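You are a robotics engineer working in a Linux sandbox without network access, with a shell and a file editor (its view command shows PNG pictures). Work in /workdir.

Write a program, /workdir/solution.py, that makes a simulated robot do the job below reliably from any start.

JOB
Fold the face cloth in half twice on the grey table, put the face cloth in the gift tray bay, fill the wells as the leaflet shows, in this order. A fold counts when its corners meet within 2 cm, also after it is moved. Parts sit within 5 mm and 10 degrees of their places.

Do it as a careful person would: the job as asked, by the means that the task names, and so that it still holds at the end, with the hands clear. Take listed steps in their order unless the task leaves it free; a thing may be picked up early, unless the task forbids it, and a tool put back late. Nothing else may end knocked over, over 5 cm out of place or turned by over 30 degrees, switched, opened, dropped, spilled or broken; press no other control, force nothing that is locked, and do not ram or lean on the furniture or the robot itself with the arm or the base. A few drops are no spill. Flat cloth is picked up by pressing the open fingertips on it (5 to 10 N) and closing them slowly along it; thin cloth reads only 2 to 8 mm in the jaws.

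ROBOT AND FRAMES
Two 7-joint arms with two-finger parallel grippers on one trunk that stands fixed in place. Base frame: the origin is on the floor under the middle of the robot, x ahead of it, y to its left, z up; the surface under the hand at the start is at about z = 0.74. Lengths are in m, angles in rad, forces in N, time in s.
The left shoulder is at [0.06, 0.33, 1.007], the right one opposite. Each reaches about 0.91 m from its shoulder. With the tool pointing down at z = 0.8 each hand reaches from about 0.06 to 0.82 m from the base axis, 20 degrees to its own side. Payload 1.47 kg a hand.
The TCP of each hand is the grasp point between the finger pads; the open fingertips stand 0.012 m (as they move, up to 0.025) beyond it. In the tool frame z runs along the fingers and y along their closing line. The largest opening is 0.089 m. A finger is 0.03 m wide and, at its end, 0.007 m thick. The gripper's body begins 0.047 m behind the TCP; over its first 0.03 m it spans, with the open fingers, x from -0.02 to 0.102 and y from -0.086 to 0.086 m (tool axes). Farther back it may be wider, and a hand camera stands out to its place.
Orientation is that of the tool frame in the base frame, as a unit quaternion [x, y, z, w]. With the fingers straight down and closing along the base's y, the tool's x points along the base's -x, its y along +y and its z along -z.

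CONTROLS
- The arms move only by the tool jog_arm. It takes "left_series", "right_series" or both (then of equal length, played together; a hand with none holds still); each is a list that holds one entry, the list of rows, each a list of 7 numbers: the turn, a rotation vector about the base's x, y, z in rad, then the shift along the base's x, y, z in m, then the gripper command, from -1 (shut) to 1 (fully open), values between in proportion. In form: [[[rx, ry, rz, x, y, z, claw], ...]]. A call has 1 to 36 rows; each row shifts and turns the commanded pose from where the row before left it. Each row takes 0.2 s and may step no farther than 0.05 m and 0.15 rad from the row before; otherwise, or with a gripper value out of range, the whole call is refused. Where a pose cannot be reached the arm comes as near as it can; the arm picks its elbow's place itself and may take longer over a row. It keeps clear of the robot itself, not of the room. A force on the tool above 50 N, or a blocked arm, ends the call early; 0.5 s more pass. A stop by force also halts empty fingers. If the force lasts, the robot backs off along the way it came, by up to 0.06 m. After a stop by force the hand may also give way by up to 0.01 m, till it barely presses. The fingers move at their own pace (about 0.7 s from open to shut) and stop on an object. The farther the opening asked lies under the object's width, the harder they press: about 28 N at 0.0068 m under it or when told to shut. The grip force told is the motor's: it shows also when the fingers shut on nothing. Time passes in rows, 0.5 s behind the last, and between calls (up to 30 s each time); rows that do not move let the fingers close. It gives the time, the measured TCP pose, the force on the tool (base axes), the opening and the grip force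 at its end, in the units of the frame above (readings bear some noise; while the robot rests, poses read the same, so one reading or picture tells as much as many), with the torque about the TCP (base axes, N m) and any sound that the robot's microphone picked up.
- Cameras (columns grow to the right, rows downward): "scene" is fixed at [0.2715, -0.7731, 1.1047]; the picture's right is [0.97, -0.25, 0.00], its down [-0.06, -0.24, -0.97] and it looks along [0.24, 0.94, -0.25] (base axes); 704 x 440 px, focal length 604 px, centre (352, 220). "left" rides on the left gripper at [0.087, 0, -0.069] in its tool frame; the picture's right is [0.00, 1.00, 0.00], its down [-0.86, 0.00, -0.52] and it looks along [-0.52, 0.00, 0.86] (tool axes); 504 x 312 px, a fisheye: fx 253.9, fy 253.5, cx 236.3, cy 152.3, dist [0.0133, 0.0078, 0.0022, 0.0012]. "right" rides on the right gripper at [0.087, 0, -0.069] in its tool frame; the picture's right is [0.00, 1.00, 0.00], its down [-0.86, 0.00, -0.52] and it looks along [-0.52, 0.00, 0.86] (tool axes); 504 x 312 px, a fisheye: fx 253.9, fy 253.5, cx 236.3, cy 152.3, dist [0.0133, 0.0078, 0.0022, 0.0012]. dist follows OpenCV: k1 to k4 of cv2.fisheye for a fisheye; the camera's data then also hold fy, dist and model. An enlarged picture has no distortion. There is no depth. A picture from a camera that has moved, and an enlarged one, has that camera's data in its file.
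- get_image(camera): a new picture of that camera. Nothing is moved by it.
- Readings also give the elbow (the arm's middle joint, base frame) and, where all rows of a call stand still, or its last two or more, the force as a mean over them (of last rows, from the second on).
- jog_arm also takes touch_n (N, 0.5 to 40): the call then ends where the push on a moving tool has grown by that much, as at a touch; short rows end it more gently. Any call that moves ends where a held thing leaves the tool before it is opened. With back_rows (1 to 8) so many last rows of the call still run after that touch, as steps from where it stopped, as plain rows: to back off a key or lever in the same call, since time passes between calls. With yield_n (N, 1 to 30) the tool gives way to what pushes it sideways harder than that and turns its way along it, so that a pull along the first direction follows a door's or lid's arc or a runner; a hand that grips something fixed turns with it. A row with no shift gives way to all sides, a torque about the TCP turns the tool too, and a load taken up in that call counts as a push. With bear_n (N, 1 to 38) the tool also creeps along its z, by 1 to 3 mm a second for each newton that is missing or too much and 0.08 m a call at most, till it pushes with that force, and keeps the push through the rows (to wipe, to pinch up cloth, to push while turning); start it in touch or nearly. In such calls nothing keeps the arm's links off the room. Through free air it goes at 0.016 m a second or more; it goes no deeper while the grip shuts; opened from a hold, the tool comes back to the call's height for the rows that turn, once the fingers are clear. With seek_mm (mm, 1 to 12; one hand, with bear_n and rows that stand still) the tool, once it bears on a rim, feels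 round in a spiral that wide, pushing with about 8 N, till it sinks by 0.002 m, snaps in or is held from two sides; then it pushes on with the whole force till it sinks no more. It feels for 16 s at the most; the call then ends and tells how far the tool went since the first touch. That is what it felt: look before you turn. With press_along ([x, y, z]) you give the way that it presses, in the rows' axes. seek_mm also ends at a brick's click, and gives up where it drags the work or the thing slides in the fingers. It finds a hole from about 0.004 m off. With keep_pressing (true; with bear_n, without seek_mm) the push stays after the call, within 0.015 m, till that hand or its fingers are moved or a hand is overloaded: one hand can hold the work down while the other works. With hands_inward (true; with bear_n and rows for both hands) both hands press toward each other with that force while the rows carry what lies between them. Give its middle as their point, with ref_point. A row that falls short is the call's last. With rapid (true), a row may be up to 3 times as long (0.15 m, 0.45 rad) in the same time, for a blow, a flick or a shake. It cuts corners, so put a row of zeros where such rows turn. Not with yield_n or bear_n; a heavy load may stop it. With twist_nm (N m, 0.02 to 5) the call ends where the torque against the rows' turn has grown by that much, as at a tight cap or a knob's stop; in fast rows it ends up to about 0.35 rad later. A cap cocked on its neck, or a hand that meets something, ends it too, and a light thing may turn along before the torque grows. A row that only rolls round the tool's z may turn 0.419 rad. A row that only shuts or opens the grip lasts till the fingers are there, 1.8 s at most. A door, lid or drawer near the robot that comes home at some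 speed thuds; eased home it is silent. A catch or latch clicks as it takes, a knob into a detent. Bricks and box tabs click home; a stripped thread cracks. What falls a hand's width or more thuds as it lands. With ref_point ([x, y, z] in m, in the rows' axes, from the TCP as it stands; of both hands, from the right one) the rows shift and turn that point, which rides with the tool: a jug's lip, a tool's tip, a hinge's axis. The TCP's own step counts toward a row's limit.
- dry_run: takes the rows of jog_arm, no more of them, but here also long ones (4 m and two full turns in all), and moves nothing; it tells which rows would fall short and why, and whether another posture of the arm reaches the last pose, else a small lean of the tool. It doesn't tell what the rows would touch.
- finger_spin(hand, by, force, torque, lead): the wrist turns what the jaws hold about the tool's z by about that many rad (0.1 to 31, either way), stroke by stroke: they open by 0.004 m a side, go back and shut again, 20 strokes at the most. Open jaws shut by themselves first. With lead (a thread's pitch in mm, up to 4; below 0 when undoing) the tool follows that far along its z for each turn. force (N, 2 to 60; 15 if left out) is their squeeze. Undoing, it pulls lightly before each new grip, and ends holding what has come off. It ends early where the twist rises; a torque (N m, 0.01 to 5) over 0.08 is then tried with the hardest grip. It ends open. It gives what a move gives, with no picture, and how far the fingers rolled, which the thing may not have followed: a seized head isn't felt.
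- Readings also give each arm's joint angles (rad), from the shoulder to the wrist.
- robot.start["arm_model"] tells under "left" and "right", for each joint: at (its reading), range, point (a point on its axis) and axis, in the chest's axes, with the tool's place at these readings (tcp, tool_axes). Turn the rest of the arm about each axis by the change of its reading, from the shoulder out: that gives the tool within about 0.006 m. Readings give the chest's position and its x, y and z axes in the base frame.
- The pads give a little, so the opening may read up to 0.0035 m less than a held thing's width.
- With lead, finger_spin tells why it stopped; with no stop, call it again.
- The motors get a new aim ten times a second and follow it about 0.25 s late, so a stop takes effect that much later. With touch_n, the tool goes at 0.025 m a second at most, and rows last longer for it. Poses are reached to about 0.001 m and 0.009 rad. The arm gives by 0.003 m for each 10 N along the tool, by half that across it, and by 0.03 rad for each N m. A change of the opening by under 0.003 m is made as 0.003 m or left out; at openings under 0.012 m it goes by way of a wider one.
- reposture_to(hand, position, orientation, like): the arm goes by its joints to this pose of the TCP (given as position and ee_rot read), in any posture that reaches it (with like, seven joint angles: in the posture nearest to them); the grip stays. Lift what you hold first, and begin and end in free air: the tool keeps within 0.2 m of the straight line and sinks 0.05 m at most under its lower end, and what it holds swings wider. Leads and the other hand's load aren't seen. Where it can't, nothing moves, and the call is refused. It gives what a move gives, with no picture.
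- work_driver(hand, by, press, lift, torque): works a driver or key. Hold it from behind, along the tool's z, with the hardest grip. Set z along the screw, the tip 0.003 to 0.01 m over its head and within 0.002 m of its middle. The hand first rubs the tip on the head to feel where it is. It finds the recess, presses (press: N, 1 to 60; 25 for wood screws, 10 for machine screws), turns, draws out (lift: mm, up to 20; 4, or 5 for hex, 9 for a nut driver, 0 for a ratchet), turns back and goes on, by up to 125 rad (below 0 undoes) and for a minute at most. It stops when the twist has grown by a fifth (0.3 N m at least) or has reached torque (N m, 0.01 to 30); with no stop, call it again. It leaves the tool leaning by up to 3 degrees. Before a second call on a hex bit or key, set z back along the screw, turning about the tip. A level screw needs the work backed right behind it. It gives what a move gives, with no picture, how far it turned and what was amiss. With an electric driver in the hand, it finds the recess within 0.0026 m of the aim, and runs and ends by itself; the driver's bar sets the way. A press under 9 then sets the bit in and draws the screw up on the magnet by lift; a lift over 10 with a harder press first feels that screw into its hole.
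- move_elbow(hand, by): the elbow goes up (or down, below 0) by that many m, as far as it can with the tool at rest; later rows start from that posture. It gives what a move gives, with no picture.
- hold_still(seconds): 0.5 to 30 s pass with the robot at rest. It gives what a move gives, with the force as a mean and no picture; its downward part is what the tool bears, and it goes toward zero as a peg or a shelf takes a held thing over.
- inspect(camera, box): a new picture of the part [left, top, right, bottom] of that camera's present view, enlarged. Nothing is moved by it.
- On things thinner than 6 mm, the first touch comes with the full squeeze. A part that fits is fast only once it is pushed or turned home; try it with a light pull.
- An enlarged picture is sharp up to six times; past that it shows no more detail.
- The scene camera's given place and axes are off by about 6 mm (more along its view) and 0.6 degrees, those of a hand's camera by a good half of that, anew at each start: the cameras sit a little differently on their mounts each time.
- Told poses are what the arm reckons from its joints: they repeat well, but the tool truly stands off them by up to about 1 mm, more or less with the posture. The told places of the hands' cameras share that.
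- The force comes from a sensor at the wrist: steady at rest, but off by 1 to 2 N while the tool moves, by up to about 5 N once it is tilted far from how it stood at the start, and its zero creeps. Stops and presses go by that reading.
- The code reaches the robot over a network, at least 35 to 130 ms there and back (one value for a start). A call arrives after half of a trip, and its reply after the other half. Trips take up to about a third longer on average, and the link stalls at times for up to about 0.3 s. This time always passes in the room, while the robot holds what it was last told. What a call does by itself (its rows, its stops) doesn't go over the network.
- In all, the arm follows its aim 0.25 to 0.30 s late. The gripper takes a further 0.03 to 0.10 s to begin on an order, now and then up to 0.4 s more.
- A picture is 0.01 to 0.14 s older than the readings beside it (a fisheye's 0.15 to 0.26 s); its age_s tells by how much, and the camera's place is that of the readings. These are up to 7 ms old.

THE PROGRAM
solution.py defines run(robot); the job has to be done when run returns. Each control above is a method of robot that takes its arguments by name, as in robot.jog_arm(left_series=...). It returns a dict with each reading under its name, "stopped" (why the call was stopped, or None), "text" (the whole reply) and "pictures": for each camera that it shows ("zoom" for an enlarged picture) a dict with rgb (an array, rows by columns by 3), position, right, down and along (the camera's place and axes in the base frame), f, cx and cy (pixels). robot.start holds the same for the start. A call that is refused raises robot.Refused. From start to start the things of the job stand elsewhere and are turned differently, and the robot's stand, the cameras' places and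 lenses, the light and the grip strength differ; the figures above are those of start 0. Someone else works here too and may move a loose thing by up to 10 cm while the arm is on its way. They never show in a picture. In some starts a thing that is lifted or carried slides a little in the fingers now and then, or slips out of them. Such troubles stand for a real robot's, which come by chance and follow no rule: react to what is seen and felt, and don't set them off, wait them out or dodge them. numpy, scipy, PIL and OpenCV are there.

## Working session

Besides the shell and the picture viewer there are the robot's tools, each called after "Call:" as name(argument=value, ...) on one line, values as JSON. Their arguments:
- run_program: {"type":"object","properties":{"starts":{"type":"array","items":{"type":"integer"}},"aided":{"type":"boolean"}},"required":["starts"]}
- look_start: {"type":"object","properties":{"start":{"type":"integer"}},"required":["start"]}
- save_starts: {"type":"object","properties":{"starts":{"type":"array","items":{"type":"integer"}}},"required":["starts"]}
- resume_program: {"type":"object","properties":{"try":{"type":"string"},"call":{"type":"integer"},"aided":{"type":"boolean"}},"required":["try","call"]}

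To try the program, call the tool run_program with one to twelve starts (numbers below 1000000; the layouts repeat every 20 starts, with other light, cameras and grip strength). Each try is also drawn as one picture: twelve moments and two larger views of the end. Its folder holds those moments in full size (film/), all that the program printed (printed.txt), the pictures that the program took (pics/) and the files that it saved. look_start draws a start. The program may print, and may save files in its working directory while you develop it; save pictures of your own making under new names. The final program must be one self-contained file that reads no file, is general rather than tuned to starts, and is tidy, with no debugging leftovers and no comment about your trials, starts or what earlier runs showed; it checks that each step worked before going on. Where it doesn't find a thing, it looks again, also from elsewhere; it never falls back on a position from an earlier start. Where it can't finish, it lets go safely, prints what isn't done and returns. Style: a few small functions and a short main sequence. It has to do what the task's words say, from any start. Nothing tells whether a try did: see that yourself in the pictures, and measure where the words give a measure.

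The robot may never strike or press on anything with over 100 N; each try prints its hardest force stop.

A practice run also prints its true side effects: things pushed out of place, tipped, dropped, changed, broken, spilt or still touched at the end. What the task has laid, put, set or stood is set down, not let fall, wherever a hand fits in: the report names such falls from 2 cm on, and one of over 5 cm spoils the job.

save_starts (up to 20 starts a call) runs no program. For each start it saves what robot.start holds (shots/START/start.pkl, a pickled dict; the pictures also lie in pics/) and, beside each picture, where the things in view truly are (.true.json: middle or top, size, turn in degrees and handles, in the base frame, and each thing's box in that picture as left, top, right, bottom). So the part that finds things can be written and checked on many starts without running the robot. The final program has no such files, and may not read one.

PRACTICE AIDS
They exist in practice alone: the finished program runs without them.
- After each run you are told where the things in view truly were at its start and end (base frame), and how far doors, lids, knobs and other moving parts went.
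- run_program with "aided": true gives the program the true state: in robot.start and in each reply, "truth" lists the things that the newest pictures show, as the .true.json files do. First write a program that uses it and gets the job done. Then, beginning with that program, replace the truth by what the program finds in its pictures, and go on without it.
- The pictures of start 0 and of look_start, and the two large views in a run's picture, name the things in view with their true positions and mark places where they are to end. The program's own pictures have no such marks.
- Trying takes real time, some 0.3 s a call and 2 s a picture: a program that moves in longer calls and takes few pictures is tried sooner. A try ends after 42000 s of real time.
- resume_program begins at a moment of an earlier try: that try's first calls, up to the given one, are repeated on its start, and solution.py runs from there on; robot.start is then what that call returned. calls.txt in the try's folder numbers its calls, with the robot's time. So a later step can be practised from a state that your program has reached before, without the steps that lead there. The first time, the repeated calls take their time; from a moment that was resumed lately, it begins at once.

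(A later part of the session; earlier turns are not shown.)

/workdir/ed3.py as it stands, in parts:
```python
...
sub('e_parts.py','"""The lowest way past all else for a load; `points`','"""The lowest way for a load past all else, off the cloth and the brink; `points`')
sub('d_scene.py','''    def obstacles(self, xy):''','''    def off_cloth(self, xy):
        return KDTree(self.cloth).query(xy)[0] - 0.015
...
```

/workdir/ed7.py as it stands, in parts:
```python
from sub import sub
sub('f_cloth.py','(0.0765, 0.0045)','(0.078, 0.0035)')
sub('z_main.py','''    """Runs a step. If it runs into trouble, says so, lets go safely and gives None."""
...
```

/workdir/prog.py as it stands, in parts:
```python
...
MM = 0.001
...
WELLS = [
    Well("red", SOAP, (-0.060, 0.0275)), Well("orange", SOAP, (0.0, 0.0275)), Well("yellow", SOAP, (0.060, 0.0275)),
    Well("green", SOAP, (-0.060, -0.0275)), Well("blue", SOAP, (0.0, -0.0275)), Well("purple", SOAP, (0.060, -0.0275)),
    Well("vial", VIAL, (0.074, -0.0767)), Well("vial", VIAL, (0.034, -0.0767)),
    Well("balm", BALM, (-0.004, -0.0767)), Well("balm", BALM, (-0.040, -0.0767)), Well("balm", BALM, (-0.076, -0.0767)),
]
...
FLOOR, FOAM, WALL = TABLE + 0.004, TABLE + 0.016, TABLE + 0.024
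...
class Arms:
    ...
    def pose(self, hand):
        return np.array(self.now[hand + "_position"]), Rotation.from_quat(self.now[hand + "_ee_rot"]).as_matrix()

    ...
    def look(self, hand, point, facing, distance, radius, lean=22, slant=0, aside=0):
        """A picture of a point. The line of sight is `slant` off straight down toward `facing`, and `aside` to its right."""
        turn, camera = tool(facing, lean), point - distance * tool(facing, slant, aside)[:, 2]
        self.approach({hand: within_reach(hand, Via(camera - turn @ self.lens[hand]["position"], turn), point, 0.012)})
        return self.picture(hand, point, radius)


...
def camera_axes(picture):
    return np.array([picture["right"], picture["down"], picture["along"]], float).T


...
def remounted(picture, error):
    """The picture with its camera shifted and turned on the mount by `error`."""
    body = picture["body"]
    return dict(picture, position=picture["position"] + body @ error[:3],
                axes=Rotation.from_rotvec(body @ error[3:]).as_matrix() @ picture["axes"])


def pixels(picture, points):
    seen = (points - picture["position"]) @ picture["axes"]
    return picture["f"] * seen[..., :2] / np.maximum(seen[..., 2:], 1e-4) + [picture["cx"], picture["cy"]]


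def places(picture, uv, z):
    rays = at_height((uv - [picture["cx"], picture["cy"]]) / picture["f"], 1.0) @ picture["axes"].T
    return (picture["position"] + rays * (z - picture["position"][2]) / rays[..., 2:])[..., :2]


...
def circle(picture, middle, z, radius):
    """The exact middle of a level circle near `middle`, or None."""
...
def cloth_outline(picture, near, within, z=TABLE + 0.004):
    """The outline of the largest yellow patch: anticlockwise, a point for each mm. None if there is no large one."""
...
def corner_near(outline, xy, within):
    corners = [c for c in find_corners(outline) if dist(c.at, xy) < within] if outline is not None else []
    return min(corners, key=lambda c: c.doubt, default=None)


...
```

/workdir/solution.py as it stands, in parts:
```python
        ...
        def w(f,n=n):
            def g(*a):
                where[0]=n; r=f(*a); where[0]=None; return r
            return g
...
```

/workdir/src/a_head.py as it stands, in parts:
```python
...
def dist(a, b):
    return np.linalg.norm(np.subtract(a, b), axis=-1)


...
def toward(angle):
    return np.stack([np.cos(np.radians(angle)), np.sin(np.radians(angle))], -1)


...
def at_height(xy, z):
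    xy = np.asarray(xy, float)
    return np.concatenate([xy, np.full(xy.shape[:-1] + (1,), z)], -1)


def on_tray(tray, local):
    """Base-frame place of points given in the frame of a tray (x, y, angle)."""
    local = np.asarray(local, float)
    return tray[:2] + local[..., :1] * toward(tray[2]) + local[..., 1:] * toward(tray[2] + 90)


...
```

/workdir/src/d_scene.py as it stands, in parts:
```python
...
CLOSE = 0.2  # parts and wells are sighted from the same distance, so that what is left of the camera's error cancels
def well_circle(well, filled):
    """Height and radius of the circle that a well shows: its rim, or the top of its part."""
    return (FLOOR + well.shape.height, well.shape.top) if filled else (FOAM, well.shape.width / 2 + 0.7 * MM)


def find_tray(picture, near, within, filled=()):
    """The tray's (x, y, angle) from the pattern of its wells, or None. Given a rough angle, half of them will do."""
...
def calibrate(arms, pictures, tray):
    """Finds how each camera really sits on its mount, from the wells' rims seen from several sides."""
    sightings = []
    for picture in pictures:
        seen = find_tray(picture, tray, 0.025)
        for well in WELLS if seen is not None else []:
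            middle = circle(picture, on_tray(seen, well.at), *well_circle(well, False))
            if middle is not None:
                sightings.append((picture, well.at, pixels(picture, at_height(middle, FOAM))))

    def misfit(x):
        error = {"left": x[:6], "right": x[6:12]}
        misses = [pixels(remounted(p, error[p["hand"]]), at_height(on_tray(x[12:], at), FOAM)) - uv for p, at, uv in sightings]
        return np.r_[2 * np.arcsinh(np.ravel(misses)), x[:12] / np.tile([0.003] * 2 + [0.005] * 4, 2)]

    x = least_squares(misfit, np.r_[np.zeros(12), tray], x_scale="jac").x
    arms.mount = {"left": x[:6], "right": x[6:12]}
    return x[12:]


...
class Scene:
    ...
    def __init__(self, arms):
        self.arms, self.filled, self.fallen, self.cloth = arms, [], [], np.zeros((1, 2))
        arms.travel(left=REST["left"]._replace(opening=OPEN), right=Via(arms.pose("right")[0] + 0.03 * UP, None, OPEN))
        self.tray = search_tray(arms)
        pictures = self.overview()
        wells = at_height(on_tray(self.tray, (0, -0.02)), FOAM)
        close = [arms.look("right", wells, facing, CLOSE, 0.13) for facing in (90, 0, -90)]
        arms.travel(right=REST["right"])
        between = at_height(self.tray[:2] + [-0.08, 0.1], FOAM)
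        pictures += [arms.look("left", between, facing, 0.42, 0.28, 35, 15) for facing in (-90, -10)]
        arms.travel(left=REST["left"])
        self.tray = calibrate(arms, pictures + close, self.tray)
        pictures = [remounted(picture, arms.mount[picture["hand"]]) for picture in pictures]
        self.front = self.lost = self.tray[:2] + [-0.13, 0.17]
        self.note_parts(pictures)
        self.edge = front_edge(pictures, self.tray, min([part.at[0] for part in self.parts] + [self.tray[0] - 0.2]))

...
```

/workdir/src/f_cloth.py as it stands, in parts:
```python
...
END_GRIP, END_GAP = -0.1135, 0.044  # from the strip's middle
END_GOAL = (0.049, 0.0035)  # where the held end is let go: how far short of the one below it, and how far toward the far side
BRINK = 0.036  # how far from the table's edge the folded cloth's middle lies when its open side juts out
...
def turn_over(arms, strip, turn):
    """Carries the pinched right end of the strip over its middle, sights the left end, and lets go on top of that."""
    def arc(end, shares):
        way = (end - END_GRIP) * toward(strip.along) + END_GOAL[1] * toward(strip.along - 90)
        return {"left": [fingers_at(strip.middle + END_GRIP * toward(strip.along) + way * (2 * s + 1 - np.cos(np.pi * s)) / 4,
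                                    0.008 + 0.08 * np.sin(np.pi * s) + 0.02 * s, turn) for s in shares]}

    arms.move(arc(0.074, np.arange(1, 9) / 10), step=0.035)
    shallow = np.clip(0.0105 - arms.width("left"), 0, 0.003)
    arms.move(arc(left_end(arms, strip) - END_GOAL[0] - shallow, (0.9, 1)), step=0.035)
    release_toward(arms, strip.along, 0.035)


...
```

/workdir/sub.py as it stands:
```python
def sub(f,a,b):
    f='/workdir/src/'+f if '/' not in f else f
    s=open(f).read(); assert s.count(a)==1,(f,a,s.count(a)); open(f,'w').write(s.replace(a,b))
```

View /workdir/v/a.png

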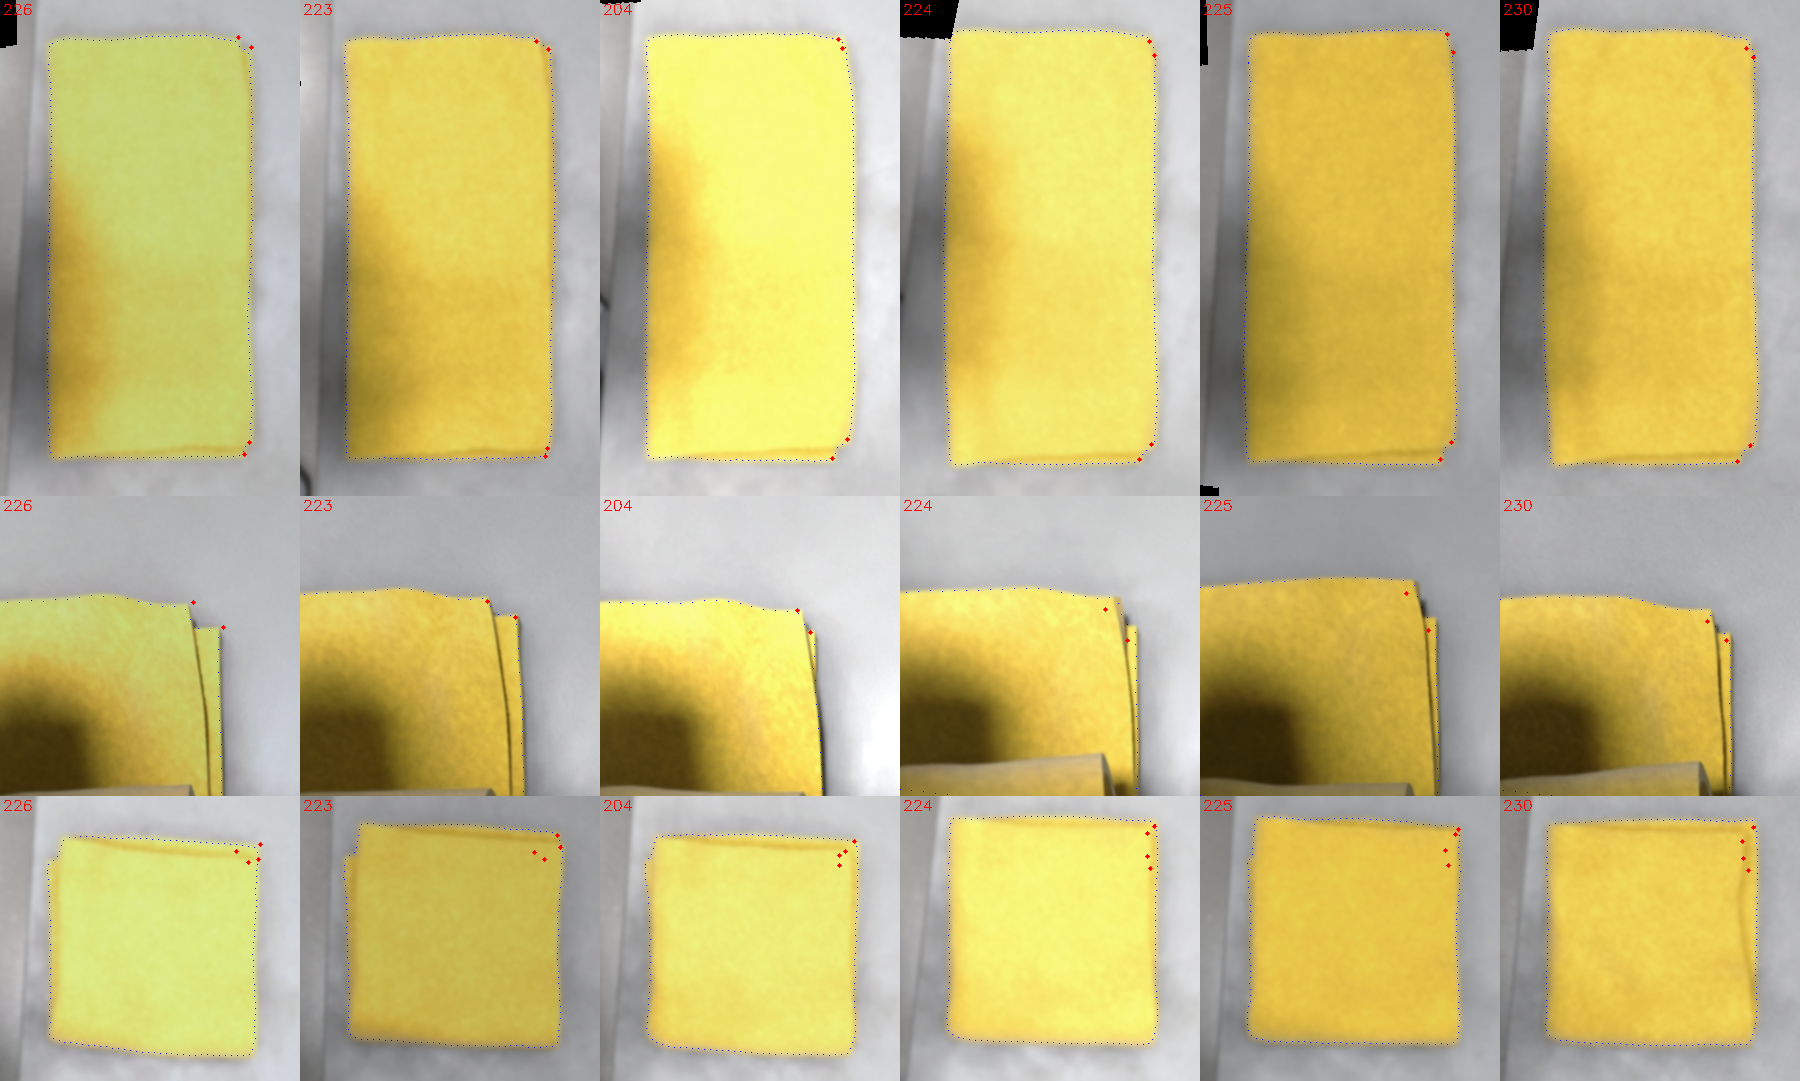

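```bash
cd /workdir; cat > t66.py <<'E'
import glob,re,sys,pickle,cv2,types,numpy as np, prog as P
np.set_printoptions(suppress=True,linewidth=200,precision=1)
W=np.array([w.at for w in P.WELLS])
for d in sorted(glob.glob('runs/%s_start*'%sys.argv[1])):
    fs=sorted(glob.glob(d+'/pic_*.pkl'),key=lambda f:int(f.split('_')[-1][:-4]))
    def load(f):
        p,tr,now=pickle.load(open(f,'rb')); p['rgb']=p['rgb'].astype(np.float32); return p,tr
    raw=[load(f) for f in fs[:9]]
    t=[t for _,tr in raw for t in tr if t['name']=='gift tray'][0]; a=(t['yaw']-90+90)%180-90; tray=np.r_[np.array(t['centre'][:2])-.0715*P.toward(a+90),a]
    pics=[p for p,_ in raw]; arms=types.SimpleNamespace(); est=P.calibrate(arms,pics[1:],tray)
    def err(p):
        s=P.find_tray(p,tray,.025)
        if s is None: return 'none'
        c=[(P.circle(p,P.on_tray(s,w.at),*P.well_circle(w,False)),P.on_tray(tray,w.at)) for w in P.WELLS]; c=np.array([x for x in c if x[0] is not None])
        if len(c)<3: return 'few'
        u,v=c[:,0]-c[:,0].mean(0),c[:,1]-c[:,1].mean(0)
        return 'n%d %s sc%+.1f%%'%(len(c),(c[:,0]-c[:,1]).mean(0)*1000,100*((u*v).sum()/(v*v).sum()-1))
    print(d[-3:],'L',arms.mount['left']*1000,'R',arms.mount['right']*1000,'tray',(est-tray)[:2]*1000,'|',*[err(P.remounted(p,arms.mount['left'])) for p in pics[7:9]],'| last',err(load(fs[-1])[0]))
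E
python t66.py 041
```

```text
204 L [3.4 0.8 3.1 2.3 0.3 8.6] R [ 1.   0.4 -5.8  9.8 -1.4  2.1] tray [-0.5 -0.8] | n11 [-0.4 -0.5] sc+0.1% n11 [-0.2 -1. ] sc-0.3% | last n11 [-0.  -0.5] sc-0.4%
212 L [-1.6  5.9  2.7  2.2 -1.   0.3] R [ 2.  -0.8 -3.1 -3.2  1.9  1.5] tray [ 0.5 -0.1] | n11 [ 0.6 -0.1] sc-0.5% n11 [ 0.5 -0.2] sc-0.4% | last n11 [ 0.9 -0.2] sc-0.4%
216 L [ 4.5  0.3 -0.7 -1.8  1.4  5. ] R [-2.  -1.  -1.   5.4 -6.5 -1.6] tray [-0. -1.] | n11 [-0.1 -0.9] sc+0.3% n11 [ 0.1 -0.9] sc+0.3% | last n11 [-0.3 -1.8] sc+0.5%
222 L [ 0.6  1.8 -1.6  1.4 -1.5  4.6] R [ 0.8  5.3 -2.6 -4.4 -0.3 -3.5] tray [-0.3 -0.4] | n11 [-0.2 -0.4] sc-0.2% n11 [-0.1 -0.5] sc-0.0% | last n11 [ 0.2 -0.4] sc-0.1%
223 L [-1.2  2.  -5.1 -2.5 -3.4  1.4] R [ 0.5  4.1  0.1  1.6 -4.2  4.8] tray [-0.2 -1. ] | n11 [-0.3 -0.8] sc+0.3% n11 [ 0.1 -1. ] sc+0.2% | last n11 [-0.3 -0.7] sc-0.1%
224 L [-1.5 -0.3 -8.5 -3.3 -0.3 -5.6] R [ 1.7 -2.2 -6.8  4.5  6.2 -2. ] tray [ 0.4 -1.4] | n11 [ 0.  -1.4] sc+0.7% n11 [ 0.5 -1. ] sc+0.9% | last n11 [ 0.1 -2.4] sc+1.2%
225 L [  3.1   0.6 -14.1   1.1   6.2  -1.9] R [ 1.5  1.9  6.4 -1.2 -0.3 -6.8] tray [ 0.4 -1.1] | n11 [ 0.2 -1.2] sc+0.5% n11 [ 0.5 -0.8] sc+0.5% | last n11 [ 0.2 -0.8] sc+0.7%
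226 L [0.3 2.9 0.9 5.7 1.4 5. ] R [ 2.2  1.2 -5.1 -0.3 -1.8 -0.8] tray [-0.2 -0.3] | n11 [ 0.1 -0.3] sc-0.8% n11 [-0.3 -0.6] sc-0.8% | last n11 [ 0.5 -0.3] sc-1.0%
229 L [ 0.7  2.3 -4.7 -0.2  2.   2.3] R [ -2.2  -0.3  -3.8 -10.3  -2.6  -1. ] tray [-0.5 -0.4] | n11 [-0.6 -0.3] sc+0.1% n11 [-0.5 -0.4] sc-0.1% | last n11 [-0.3  0.2] sc-0.2%
230 L [ 0.3  0.3 -9.4 -3.   3.2  4.3] R [-1.9  2.1 -2.8  0.1 -4.6  1.8] tray [ 0.3 -0.5] | n11 [-0.1 -0.6] sc+0.6% n11 [ 0.3 -0.2] sc+0.6% | last n11 [-0.3 -0.4] sc+0.5%
231 L [ 0.7 -0.1 -6.3  4.6 -2.6  5.2] R [ 1.1  0.9 -0.2 -2.9 -0.8  3.8] tray [ 0.7 -1.3] | n11 [ 0.5 -1.3] sc+0.0% n11 [ 0.7 -1.3] sc+0.2% | last n11 [ 0.5 -1.2] sc+0.4%
233 L [ 0.6  0.7  2.7 -2.3  0.3  1.6] R [-2.3 -2.6 -4.4 -5.2 -4.1  6.6] tray [-0.6 -1.1] | n11 [-0.7 -0.9] sc+0.4% n11 [-0.3 -1.1] sc+0.2% | last n11 [-1.  -1.4] sc+0.1%
```

```bash
cd /workdir; cat > t67.py <<'E'
import glob,re,sys,pickle,cv2,types,numpy as np, prog as P
from scipy.spatial.transform import Rotation as R
# gather sightings and check points
out={}
for d in sorted(sum([glob.glob('runs/%s_start*'%r) for r in sys.argv[1:]],[])):
    fs=sorted(glob.glob(d+'/pic_*.pkl'),key=lambda f:int(f.split('_')[-1][:-4]))
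    def load(f):
        p,tr,now=pickle.load(open(f,'rb')); p['rgb']=p['rgb'].astype(np.float32); return p,tr,now
    raw=[load(f) for f in fs]; pose=lambda now,h:(np.array(now[h+'_position']),R.from_quat(now[h+'_ee_rot']).as_matrix())
    t=[t for _,tr,_ in raw[:9] for t in tr if t['name']=='gift tray'][0]; a=(t['yaw']-90+90)%180-90; tray=np.r_[np.array(t['centre'][:2])-.0715*P.toward(a+90),a]
    lens={}
    for p,_,now in (raw[0],raw[7]):
        tcp,turn=pose(now,p['hand']); lens[p['hand']]=(p['position']-tcp)@turn
    def bare(p,now):
        tcp,turn=pose(now,p['hand']); q={k:v for k,v in p.items() if k!='rgb'}; q['position']=tcp+turn@lens[p['hand']]; q['axes']=P.camera_axes(p); return q
    S=[]; C=[]
    for i,(p,tr,now) in enumerate(raw):
        if 0<i<9 or (i==len(raw)-1 and p['hand']=='left'):
            s=P.find_tray(p,tray,.025)
            for w in P.WELLS if s is not None else []:
                m=P.circle(p,P.on_tray(s,w.at),*P.well_circle(w,False))
                if m is not None: S.append((i if i<9 else 99,bare(p,now),w.at,P.pixels(p,P.at_height(m,P.FOAM))))
        c=[t for t in tr if t['name']=='face cloth']
        if i>8 and c and p['position'][2]<.96 and abs(p['point'][2]-.74)<1e-6:
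            c=np.array(c[0]['own_corners']); c=c[P.dist(c[:,:2],p['point'][:2]).argmin()]
            k=P.corner_near(P.cloth_outline(p,p['point'][:2],.1),c[:2],.012)
            if k and k.doubt<2 and c[2]<.7445: C.append((i,bare(p,now),c,P.pixels(p,P.at_height(k.at,.744))))
    out[d[5:]]=(tray,S,C)
pickle.dump(out,open('t67.pkl','wb'))
E
time python t67.py 041 038 033
cat > t68.py <<'E'
import pickle,numpy as np, prog as P
from scipy.optimize import least_squares
np.set_printoptions(suppress=True,linewidth=200,precision=1)
D=pickle.load(open('t67.pkl','rb'))
def cal(S,tray,play,wt=2,along=.005):
    ids=sorted({s[0] for s in S}); G=[(next(s[1] for s in S if s[0]==i),np.array([s[2] for s in S if s[0]==i]),np.array([s[3] for s in S if s[0]==i])) for i in ids]
    def misfit(x):
        e={'left':x[:6],'right':x[6:12]}; sh=x[15:].reshape(-1,2)
        m=[P.pixels(P.remounted(p,e[p['hand']]),P.at_height(P.on_tray(x[12:15],at)+s*play,P.FOAM))-uv for (p,at,uv),s in zip(G,sh)]
        return np.r_[wt*np.arcsinh(np.ravel(np.vstack(m))),x[:12]/np.tile([.003]*2+[along]+[.005]*3,2),x[15:]]
    r=least_squares(misfit,np.r_[np.zeros(12),tray,np.zeros(2*len(G))],x_scale='jac'); x=r.x
    return {'left':x[:6],'right':x[6:12]},x[12:15],np.std(r.fun[:2*len(S)])/wt
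for name,k in dict(old=dict(play=0),p05=dict(play=.0005),p1=dict(play=.001),p1w=dict(play=.001,wt=5),p05w=dict(play=.0005,wt=5)).items():
    E={'left':[],'right':[]}; SC=[]; TR=[]; RS=[]
    for run,(tray,S,C) in D.items():
        m,t,rs=cal([s for s in S if s[0]<9],tray,**k); TR.append((t-tray)[:2]*1000); RS.append(rs)
        for i,p,c,uv in C: E[p['hand']].append((P.places(P.remounted(p,m[p['hand']]),uv,.744)-c[:2])*1000)
        L=[s for s in S if s[0]==99]
        if len(L)>8:
            u=np.array([P.places(P.remounted(p,m['left']),uv,P.FOAM) for _,p,at,uv in L]); v=np.array([P.on_tray(tray,s[2]) for s in L]); u-=u.mean(0); v-=v.mean(0); SC.append(100*((u*v).sum()/(v*v).sum()-1))
    print(name,*['%s n%d mean %s sd %s'%(h,len(e),np.mean(e,0),np.std(e,0)) for h,e in E.items()],'scale %.2f+-%.2f'%(np.mean(SC),np.std(SC)),'tray',np.mean(TR,0),np.std(TR,0),'px %.2f'%np.mean(RS),flush=True)
E
time python t68.py
```

```text
old left n33 mean [0.1 1.1] sd [1.5 0.9] right n8 mean [ 0.6 -0.8] sd [0.5 0.8] scale -0.13+-0.46 tray [-0.1 -0.7] [0.4 0.5] px 0.28
p05 left n33 mean [0.1 1.3] sd [1.1 0.7] right n8 mean [ 0.5 -0.8] sd [0.6 0.8] scale -0.07+-0.21 tray [-0.1 -0.6] [0.4 0.5] px 0.18
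p1 left n33 mean [0.2 1.3] sd [1.1 0.7] right n8 mean [ 0.4 -0.8] sd [0.6 0.7] scale -0.04+-0.18 tray [-0.1 -0.6] [0.4 0.5] px 0.17
p1w left n33 mean [-0.2  1.6] sd [0.9 0.7] right n8 mean [ 0.3 -0.8] sd [0.6 0.8] scale -0.04+-0.13 tray [-0.1 -0.5] [0.4 0.5] px 0.16
p05w left n33 mean [-0.2  1.6] sd [0.9 0.7] right n8 mean [ 0.4 -0.8] sd [0.6 0.7] scale -0.05+-0.13 tray [-0.1 -0.5] [0.4 0.5] px 0.17
real	0m45.700s
user	0m30.612s
sys	0m1.918s

real	0m20.977s
user	0m18.643s
sys	0m0.134s
```

```bash
cd /workdir; python - <<'E'
from sub import sub
sub('d_scene.py','''    """Finds how each camera really sits on its mount, from the wells' rims seen from several sides."""
    sightings = []
    for picture in pictures:
        seen = find_tray(picture, tray, 0.025)
        for well in WELLS if seen is not None else []:
            middle = circle(picture, on_tray(seen, well.at), *well_circle(well, False))
            if middle is not None:
                sightings.append((picture, well.at, pixels(picture, at_height(middle, FOAM))))

    def misfit(x):
        error = {"left": x[:6], "right": x[6:12]}
        misses = [pixels(remounted(p, error[p["hand"]]), at_height(on_tray(x[12:], at), FOAM)) - uv for p, at, uv in sightings]
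        return np.r_[2 * np.arcsinh(np.ravel(misses)), x[:12] / np.tile([0.003] * 2 + [0.005] * 4, 2)]

    x = least_squares(misfit, np.r_[np.zeros(12), tray], x_scale="jac").x
    arms.mount = {"left": x[:6], "right": x[6:12]}
    return x[12:]
''','''    """Finds how each camera really sits on its mount, and the tray's place, from the wells' rims seen from several sides."""
    sightings = []
    for picture in pictures:
        seen = find_tray(picture, tray, 0.025)
        middles = {} if seen is None else {w.at: circle(picture, on_tray(seen, w.at), *well_circle(w, False)) for w in WELLS}
        wells = [at for at in middles if middles[at] is not None]
        if wells:
            sightings.append((picture, wells, pixels(picture, at_height([middles[at] for at in wells], FOAM))))

    def misfit(x):
        error, plays = {"left": x[:6], "right": x[6:12]}, x[15:].reshape(-1, 2)  # in each posture the arm stands off a little
        misses = [pixels(remounted(picture, error[picture["hand"]]), at_height(on_tray(x[12:15], wells) + play, FOAM)) - uv
                  for (picture, wells, uv), play in zip(sightings, plays)]
        return np.r_[np.arcsinh(5 * np.vstack(misses)).ravel(), x[:12] / np.tile([0.003] * 2 + [0.006] * 4, 2), x[15:] / (0.7 * MM)]

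    x = least_squares(misfit, np.r_[np.zeros(12), tray, np.zeros(2 * len(sightings))], x_scale="jac").x
    arms.mount = {"left": x[:6], "right": x[6:12]}
    return x[12:15]
''')
sub('d_scene.py','''for facing in (-90, -10)]
''','''for facing in (-90, -10)]
        close += [arms.look("left", wells, facing, CLOSE, 0.13) for facing in (-70, 0)]
''')
sub('f_cloth.py','END_GOAL = (0.049, 0.0035)','END_GOAL = (0.055, 0.001)')
sub('f_cloth.py','arc(0.074, np.arange','arc(0.071, np.arange')
E
sh build.sh
cat > t69.py <<'E'
import pickle,numpy as np, prog as P, types
from scipy.optimize import least_squares
np.set_printoptions(suppress=True,linewidth=200,precision=1)
D=pickle.load(open('t67.pkl','rb'))
def cal(S,tray,loss):
    ids=sorted({s[0] for s in S}); G=[(next(s[1] for s in S if s[0]==i),np.array([s[2] for s in S if s[0]==i]),np.array([s[3] for s in S if s[0]==i])) for i in ids]
    def misfit(x):
        e={'left':x[:6],'right':x[6:12]}; sh=x[15:].reshape(-1,2)
        m=[P.pixels(P.remounted(p,e[p['hand']]),P.at_height(P.on_tray(x[12:15],at)+s,P.FOAM))-uv for (p,at,uv),s in zip(G,sh)]
        return np.r_[loss(np.ravel(np.vstack(m))),x[:12]/np.tile([.003]*2+[.006]*4,2),x[15:]/.0007]
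    r=least_squares(misfit,np.r_[np.zeros(12),tray+[.004,-.004,1],np.zeros(2*len(G))],x_scale='jac'); x=r.x
    return {'left':x[:6],'right':x[6:12]},x[12:15],r.nfev
for name,k in dict(a=lambda v:5*np.arcsinh(v),b=lambda v:np.arcsinh(5*v),c=lambda v:2.5*np.arcsinh(2*v)).items():
    E={'left':[],'right':[]}; SC=[]; TR=[]; RS=[]
    for run,(tray,S,C) in D.items():
        m,t,rs=cal([s for s in S if s[0]<9],tray,k); TR.append((t-tray)[:2]*1000); RS.append(rs)
        for i,p,c,uv in C: E[p['hand']].append((P.places(P.remounted(p,m[p['hand']]),uv,.744)-c[:2])*1000)
        L=[s for s in S if s[0]==99]
        if len(L)>8:
            u=np.array([P.places(P.remounted(p,m['left']),uv,P.FOAM) for _,p,at,uv in L]); v=np.array([P.on_tray(tray,s[2]) for s in L]); u-=u.mean(0); v-=v.mean(0); SC.append(100*((u*v).sum()/(v*v).sum()-1))
    print(name,*['%s n%d mean %s sd %s'%(h,len(e),np.mean(e,0),np.std(e,0)) for h,e in E.items()],'scale %.2f+-%.2f'%(np.mean(SC),np.std(SC)),'tray',np.mean(TR,0),np.std(TR,0),'nfev',max(RS),flush=True)
E
python t69.py; grep -h -A3 "second_fold" runs/041_*/log.txt | grep -E "folds|smooth" | cut -c1-120
```

```text
a left n33 mean [-0.3  1.6] sd [0.9 0.7] right n8 mean [ 0.3 -0.8] sd [0.6 0.8] scale -0.05+-0.13 tray [-0.1 -0.5] [0.4 0.5] nfev 17
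b left n33 mean [-0.2  1.6] sd [0.9 0.7] right n8 mean [ 0.4 -0.8] sd [0.6 0.8] scale -0.04+-0.13 tray [-0.  -0.5] [0.4 0.5] nfev 28
c left n33 mean [-0.3  1.6] sd [0.9 0.7] right n8 mean [ 0.4 -0.8] sd [0.6 0.8] scale -0.04+-0.13 tray [-0.  -0.5] [0.4 0.5] nfev 21
98 t=146 cloth folds 2 rag 0 L148 W142 a92 | at -224,253: -1,-5,3 -2,-1,23 4,7,19 -3,0,9 SPREAD 13/20 open 0.27 top 38 e
106 t=159 cloth folds 2 rag 0 L148 W142 a-181 | at -399,437: 6,0,-1 0,-2,19 -7,5,14 0,-2,4 SPREAD 13/20 open 0.27 top 32
98 t=148 cloth folds 2 rag 0 L149 W143 a92 | at -225,258: 1,-6,4 -2,0,24 4,8,20 -4,0,11 SPREAD 14/21 open 0.27 top 38 ed
106 t=161 cloth folds 2 rag 0 L149 W142 a-180 | at -400,433: 8,1,0 0,-2,19 -8,4,13 0,-4,6 SPREAD 16/20 open 0.28 top 32 
85 t=122 cloth folds 2 rag 0 L150 W144 a91 | at -222,260: 1,-7,3 0,2,23 5,8,18 -5,-1,10 SPREAD 15/21 open 0.26 top 35 ed
93 t=134 cloth folds 2 rag 0 L150 W142 a-181 | at -398,334: 8,1,0 -2,-1,18 -8,4,12 1,-5,5 SPREAD 16/20 open 0.28 top 33 
95 t=140 cloth folds 2 rag 0 L148 W144 a95 | at -226,257: 0,-8,3 -2,1,22 4,8,18 -3,-2,9 SPREAD 16/22 open 0.28 top 35 ed
103 t=153 cloth folds 2 rag 0 L148 W144 a-181 | at -398,383: 9,0,1 -2,-2,18 -8,5,13 1,-3,5 SPREAD 17/21 open 0.27 top 33
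95 t=146 cloth folds 2 rag 0 L150 W146 a90 | at -224,256: -1,-5,5 5,-2,22 4,8,17 -9,-1,8 SPREAD 15/19 open 0.28 top 34 e
103 t=159 cloth folds 2 rag 0 L148 W144 a-181 | at -398,285: 5,0,0 1,5,17 -9,4,10 1,-8,3 SPREAD 15/19 open 0.27 top 33 e
98 t=143 cloth folds 2 rag 0 L154 W142 a95 | at -228,261: 4,-12,3 -4,6,20 1,13,15 0,-6,10 SPREAD 25/27 open 0.28 top 33 
106 t=155 cloth folds 2 rag 0 L154 W142 a-180 | at -394,440: 13,3,3 -6,-3,19 -12,2,14 6,-1,10 SPREAD 25/27 open 0.29 top
85 t=123 cloth folds 2 rag 0 L153 W143 a92 | at -225,260: 1,-11,3 0,4,21 3,10,15 -3,-3,9 SPREAD 21/24 open 0.28 top 33 e
93 t=136 cloth folds 2 rag 0 L152 W143 a-181 | at -399,335: 12,0,0 -5,0,15 -10,3,9 3,-3,5 SPREAD 22/23 open 0.28 top 31 
95 t=140 cloth folds 2 rag 0 L146 W142 a91 | at -224,250: 1,-2,3 3,-6,22 5,6,18 -9,3,9 SPREAD 15/19 open 0.27 top 37 edg
103 t=154 cloth folds 2 rag 0 L144 W140 a-181 | at -401,334: 4,1,-3 5,4,18 -6,5,11 -3,-9,2 SPREAD 15/22 open 0.28 top 31
105 t=162 cloth folds 2 rag 0 L149 W143 a94 | at -229,272: 1,-8,3 -4,2,21 4,10,18 -2,-3,7 SPREAD 18/23 open 0.27 top 34 
113 t=175 cloth folds 2 rag 0 L149 W143 a-181 | at -398,384: 10,1,1 -3,-3,17 -9,5,12 4,-2,4 SPREAD 19/22 open 0.27 top 3
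108 t=174 cloth folds 2 rag 0 L153 W143 a95 | at -225,264: 4,-12,4 -5,2,20 2,14,15 -1,-6,9 SPREAD 26/28 open 0.28 top 34
116 t=188 cloth folds 2 rag 0 L153 W143 a-180 | at -395,435: 12,3,3 -4,-6,19 -14,3,12 5,-1,8 SPREAD 26/27 open 0.27 top 
95 t=143 cloth folds 2 rag 0 L150 W142 a93 | at -224,250: 1,-9,4 -4,2,22 3,9,18 -2,-1,11 SPREAD 18/22 open 0.27 top 36 e
103 t=156 cloth folds 2 rag 0 L150 W142 a-181 | at -398,432: 10,1,1 -3,-3,17 -9,4,12 1,-1,7 SPREAD 19/22 open 0.28 top 3
117 t=174 cloth folds 2 rag 0 L150 W145 a91 | at -224,256: 1,-6,5 -1,0,24 5,6,20 -4,-1,9 SPREAD 12/20 open 0.27 top 36 e
125 t=187 cloth folds 2 rag 0 L149 W144 a-181 | at -400,384: 6,0,0 -1,-1,18 -7,4,13 1,-4,4 SPREAD 13/19 open 0.28 top 33
```

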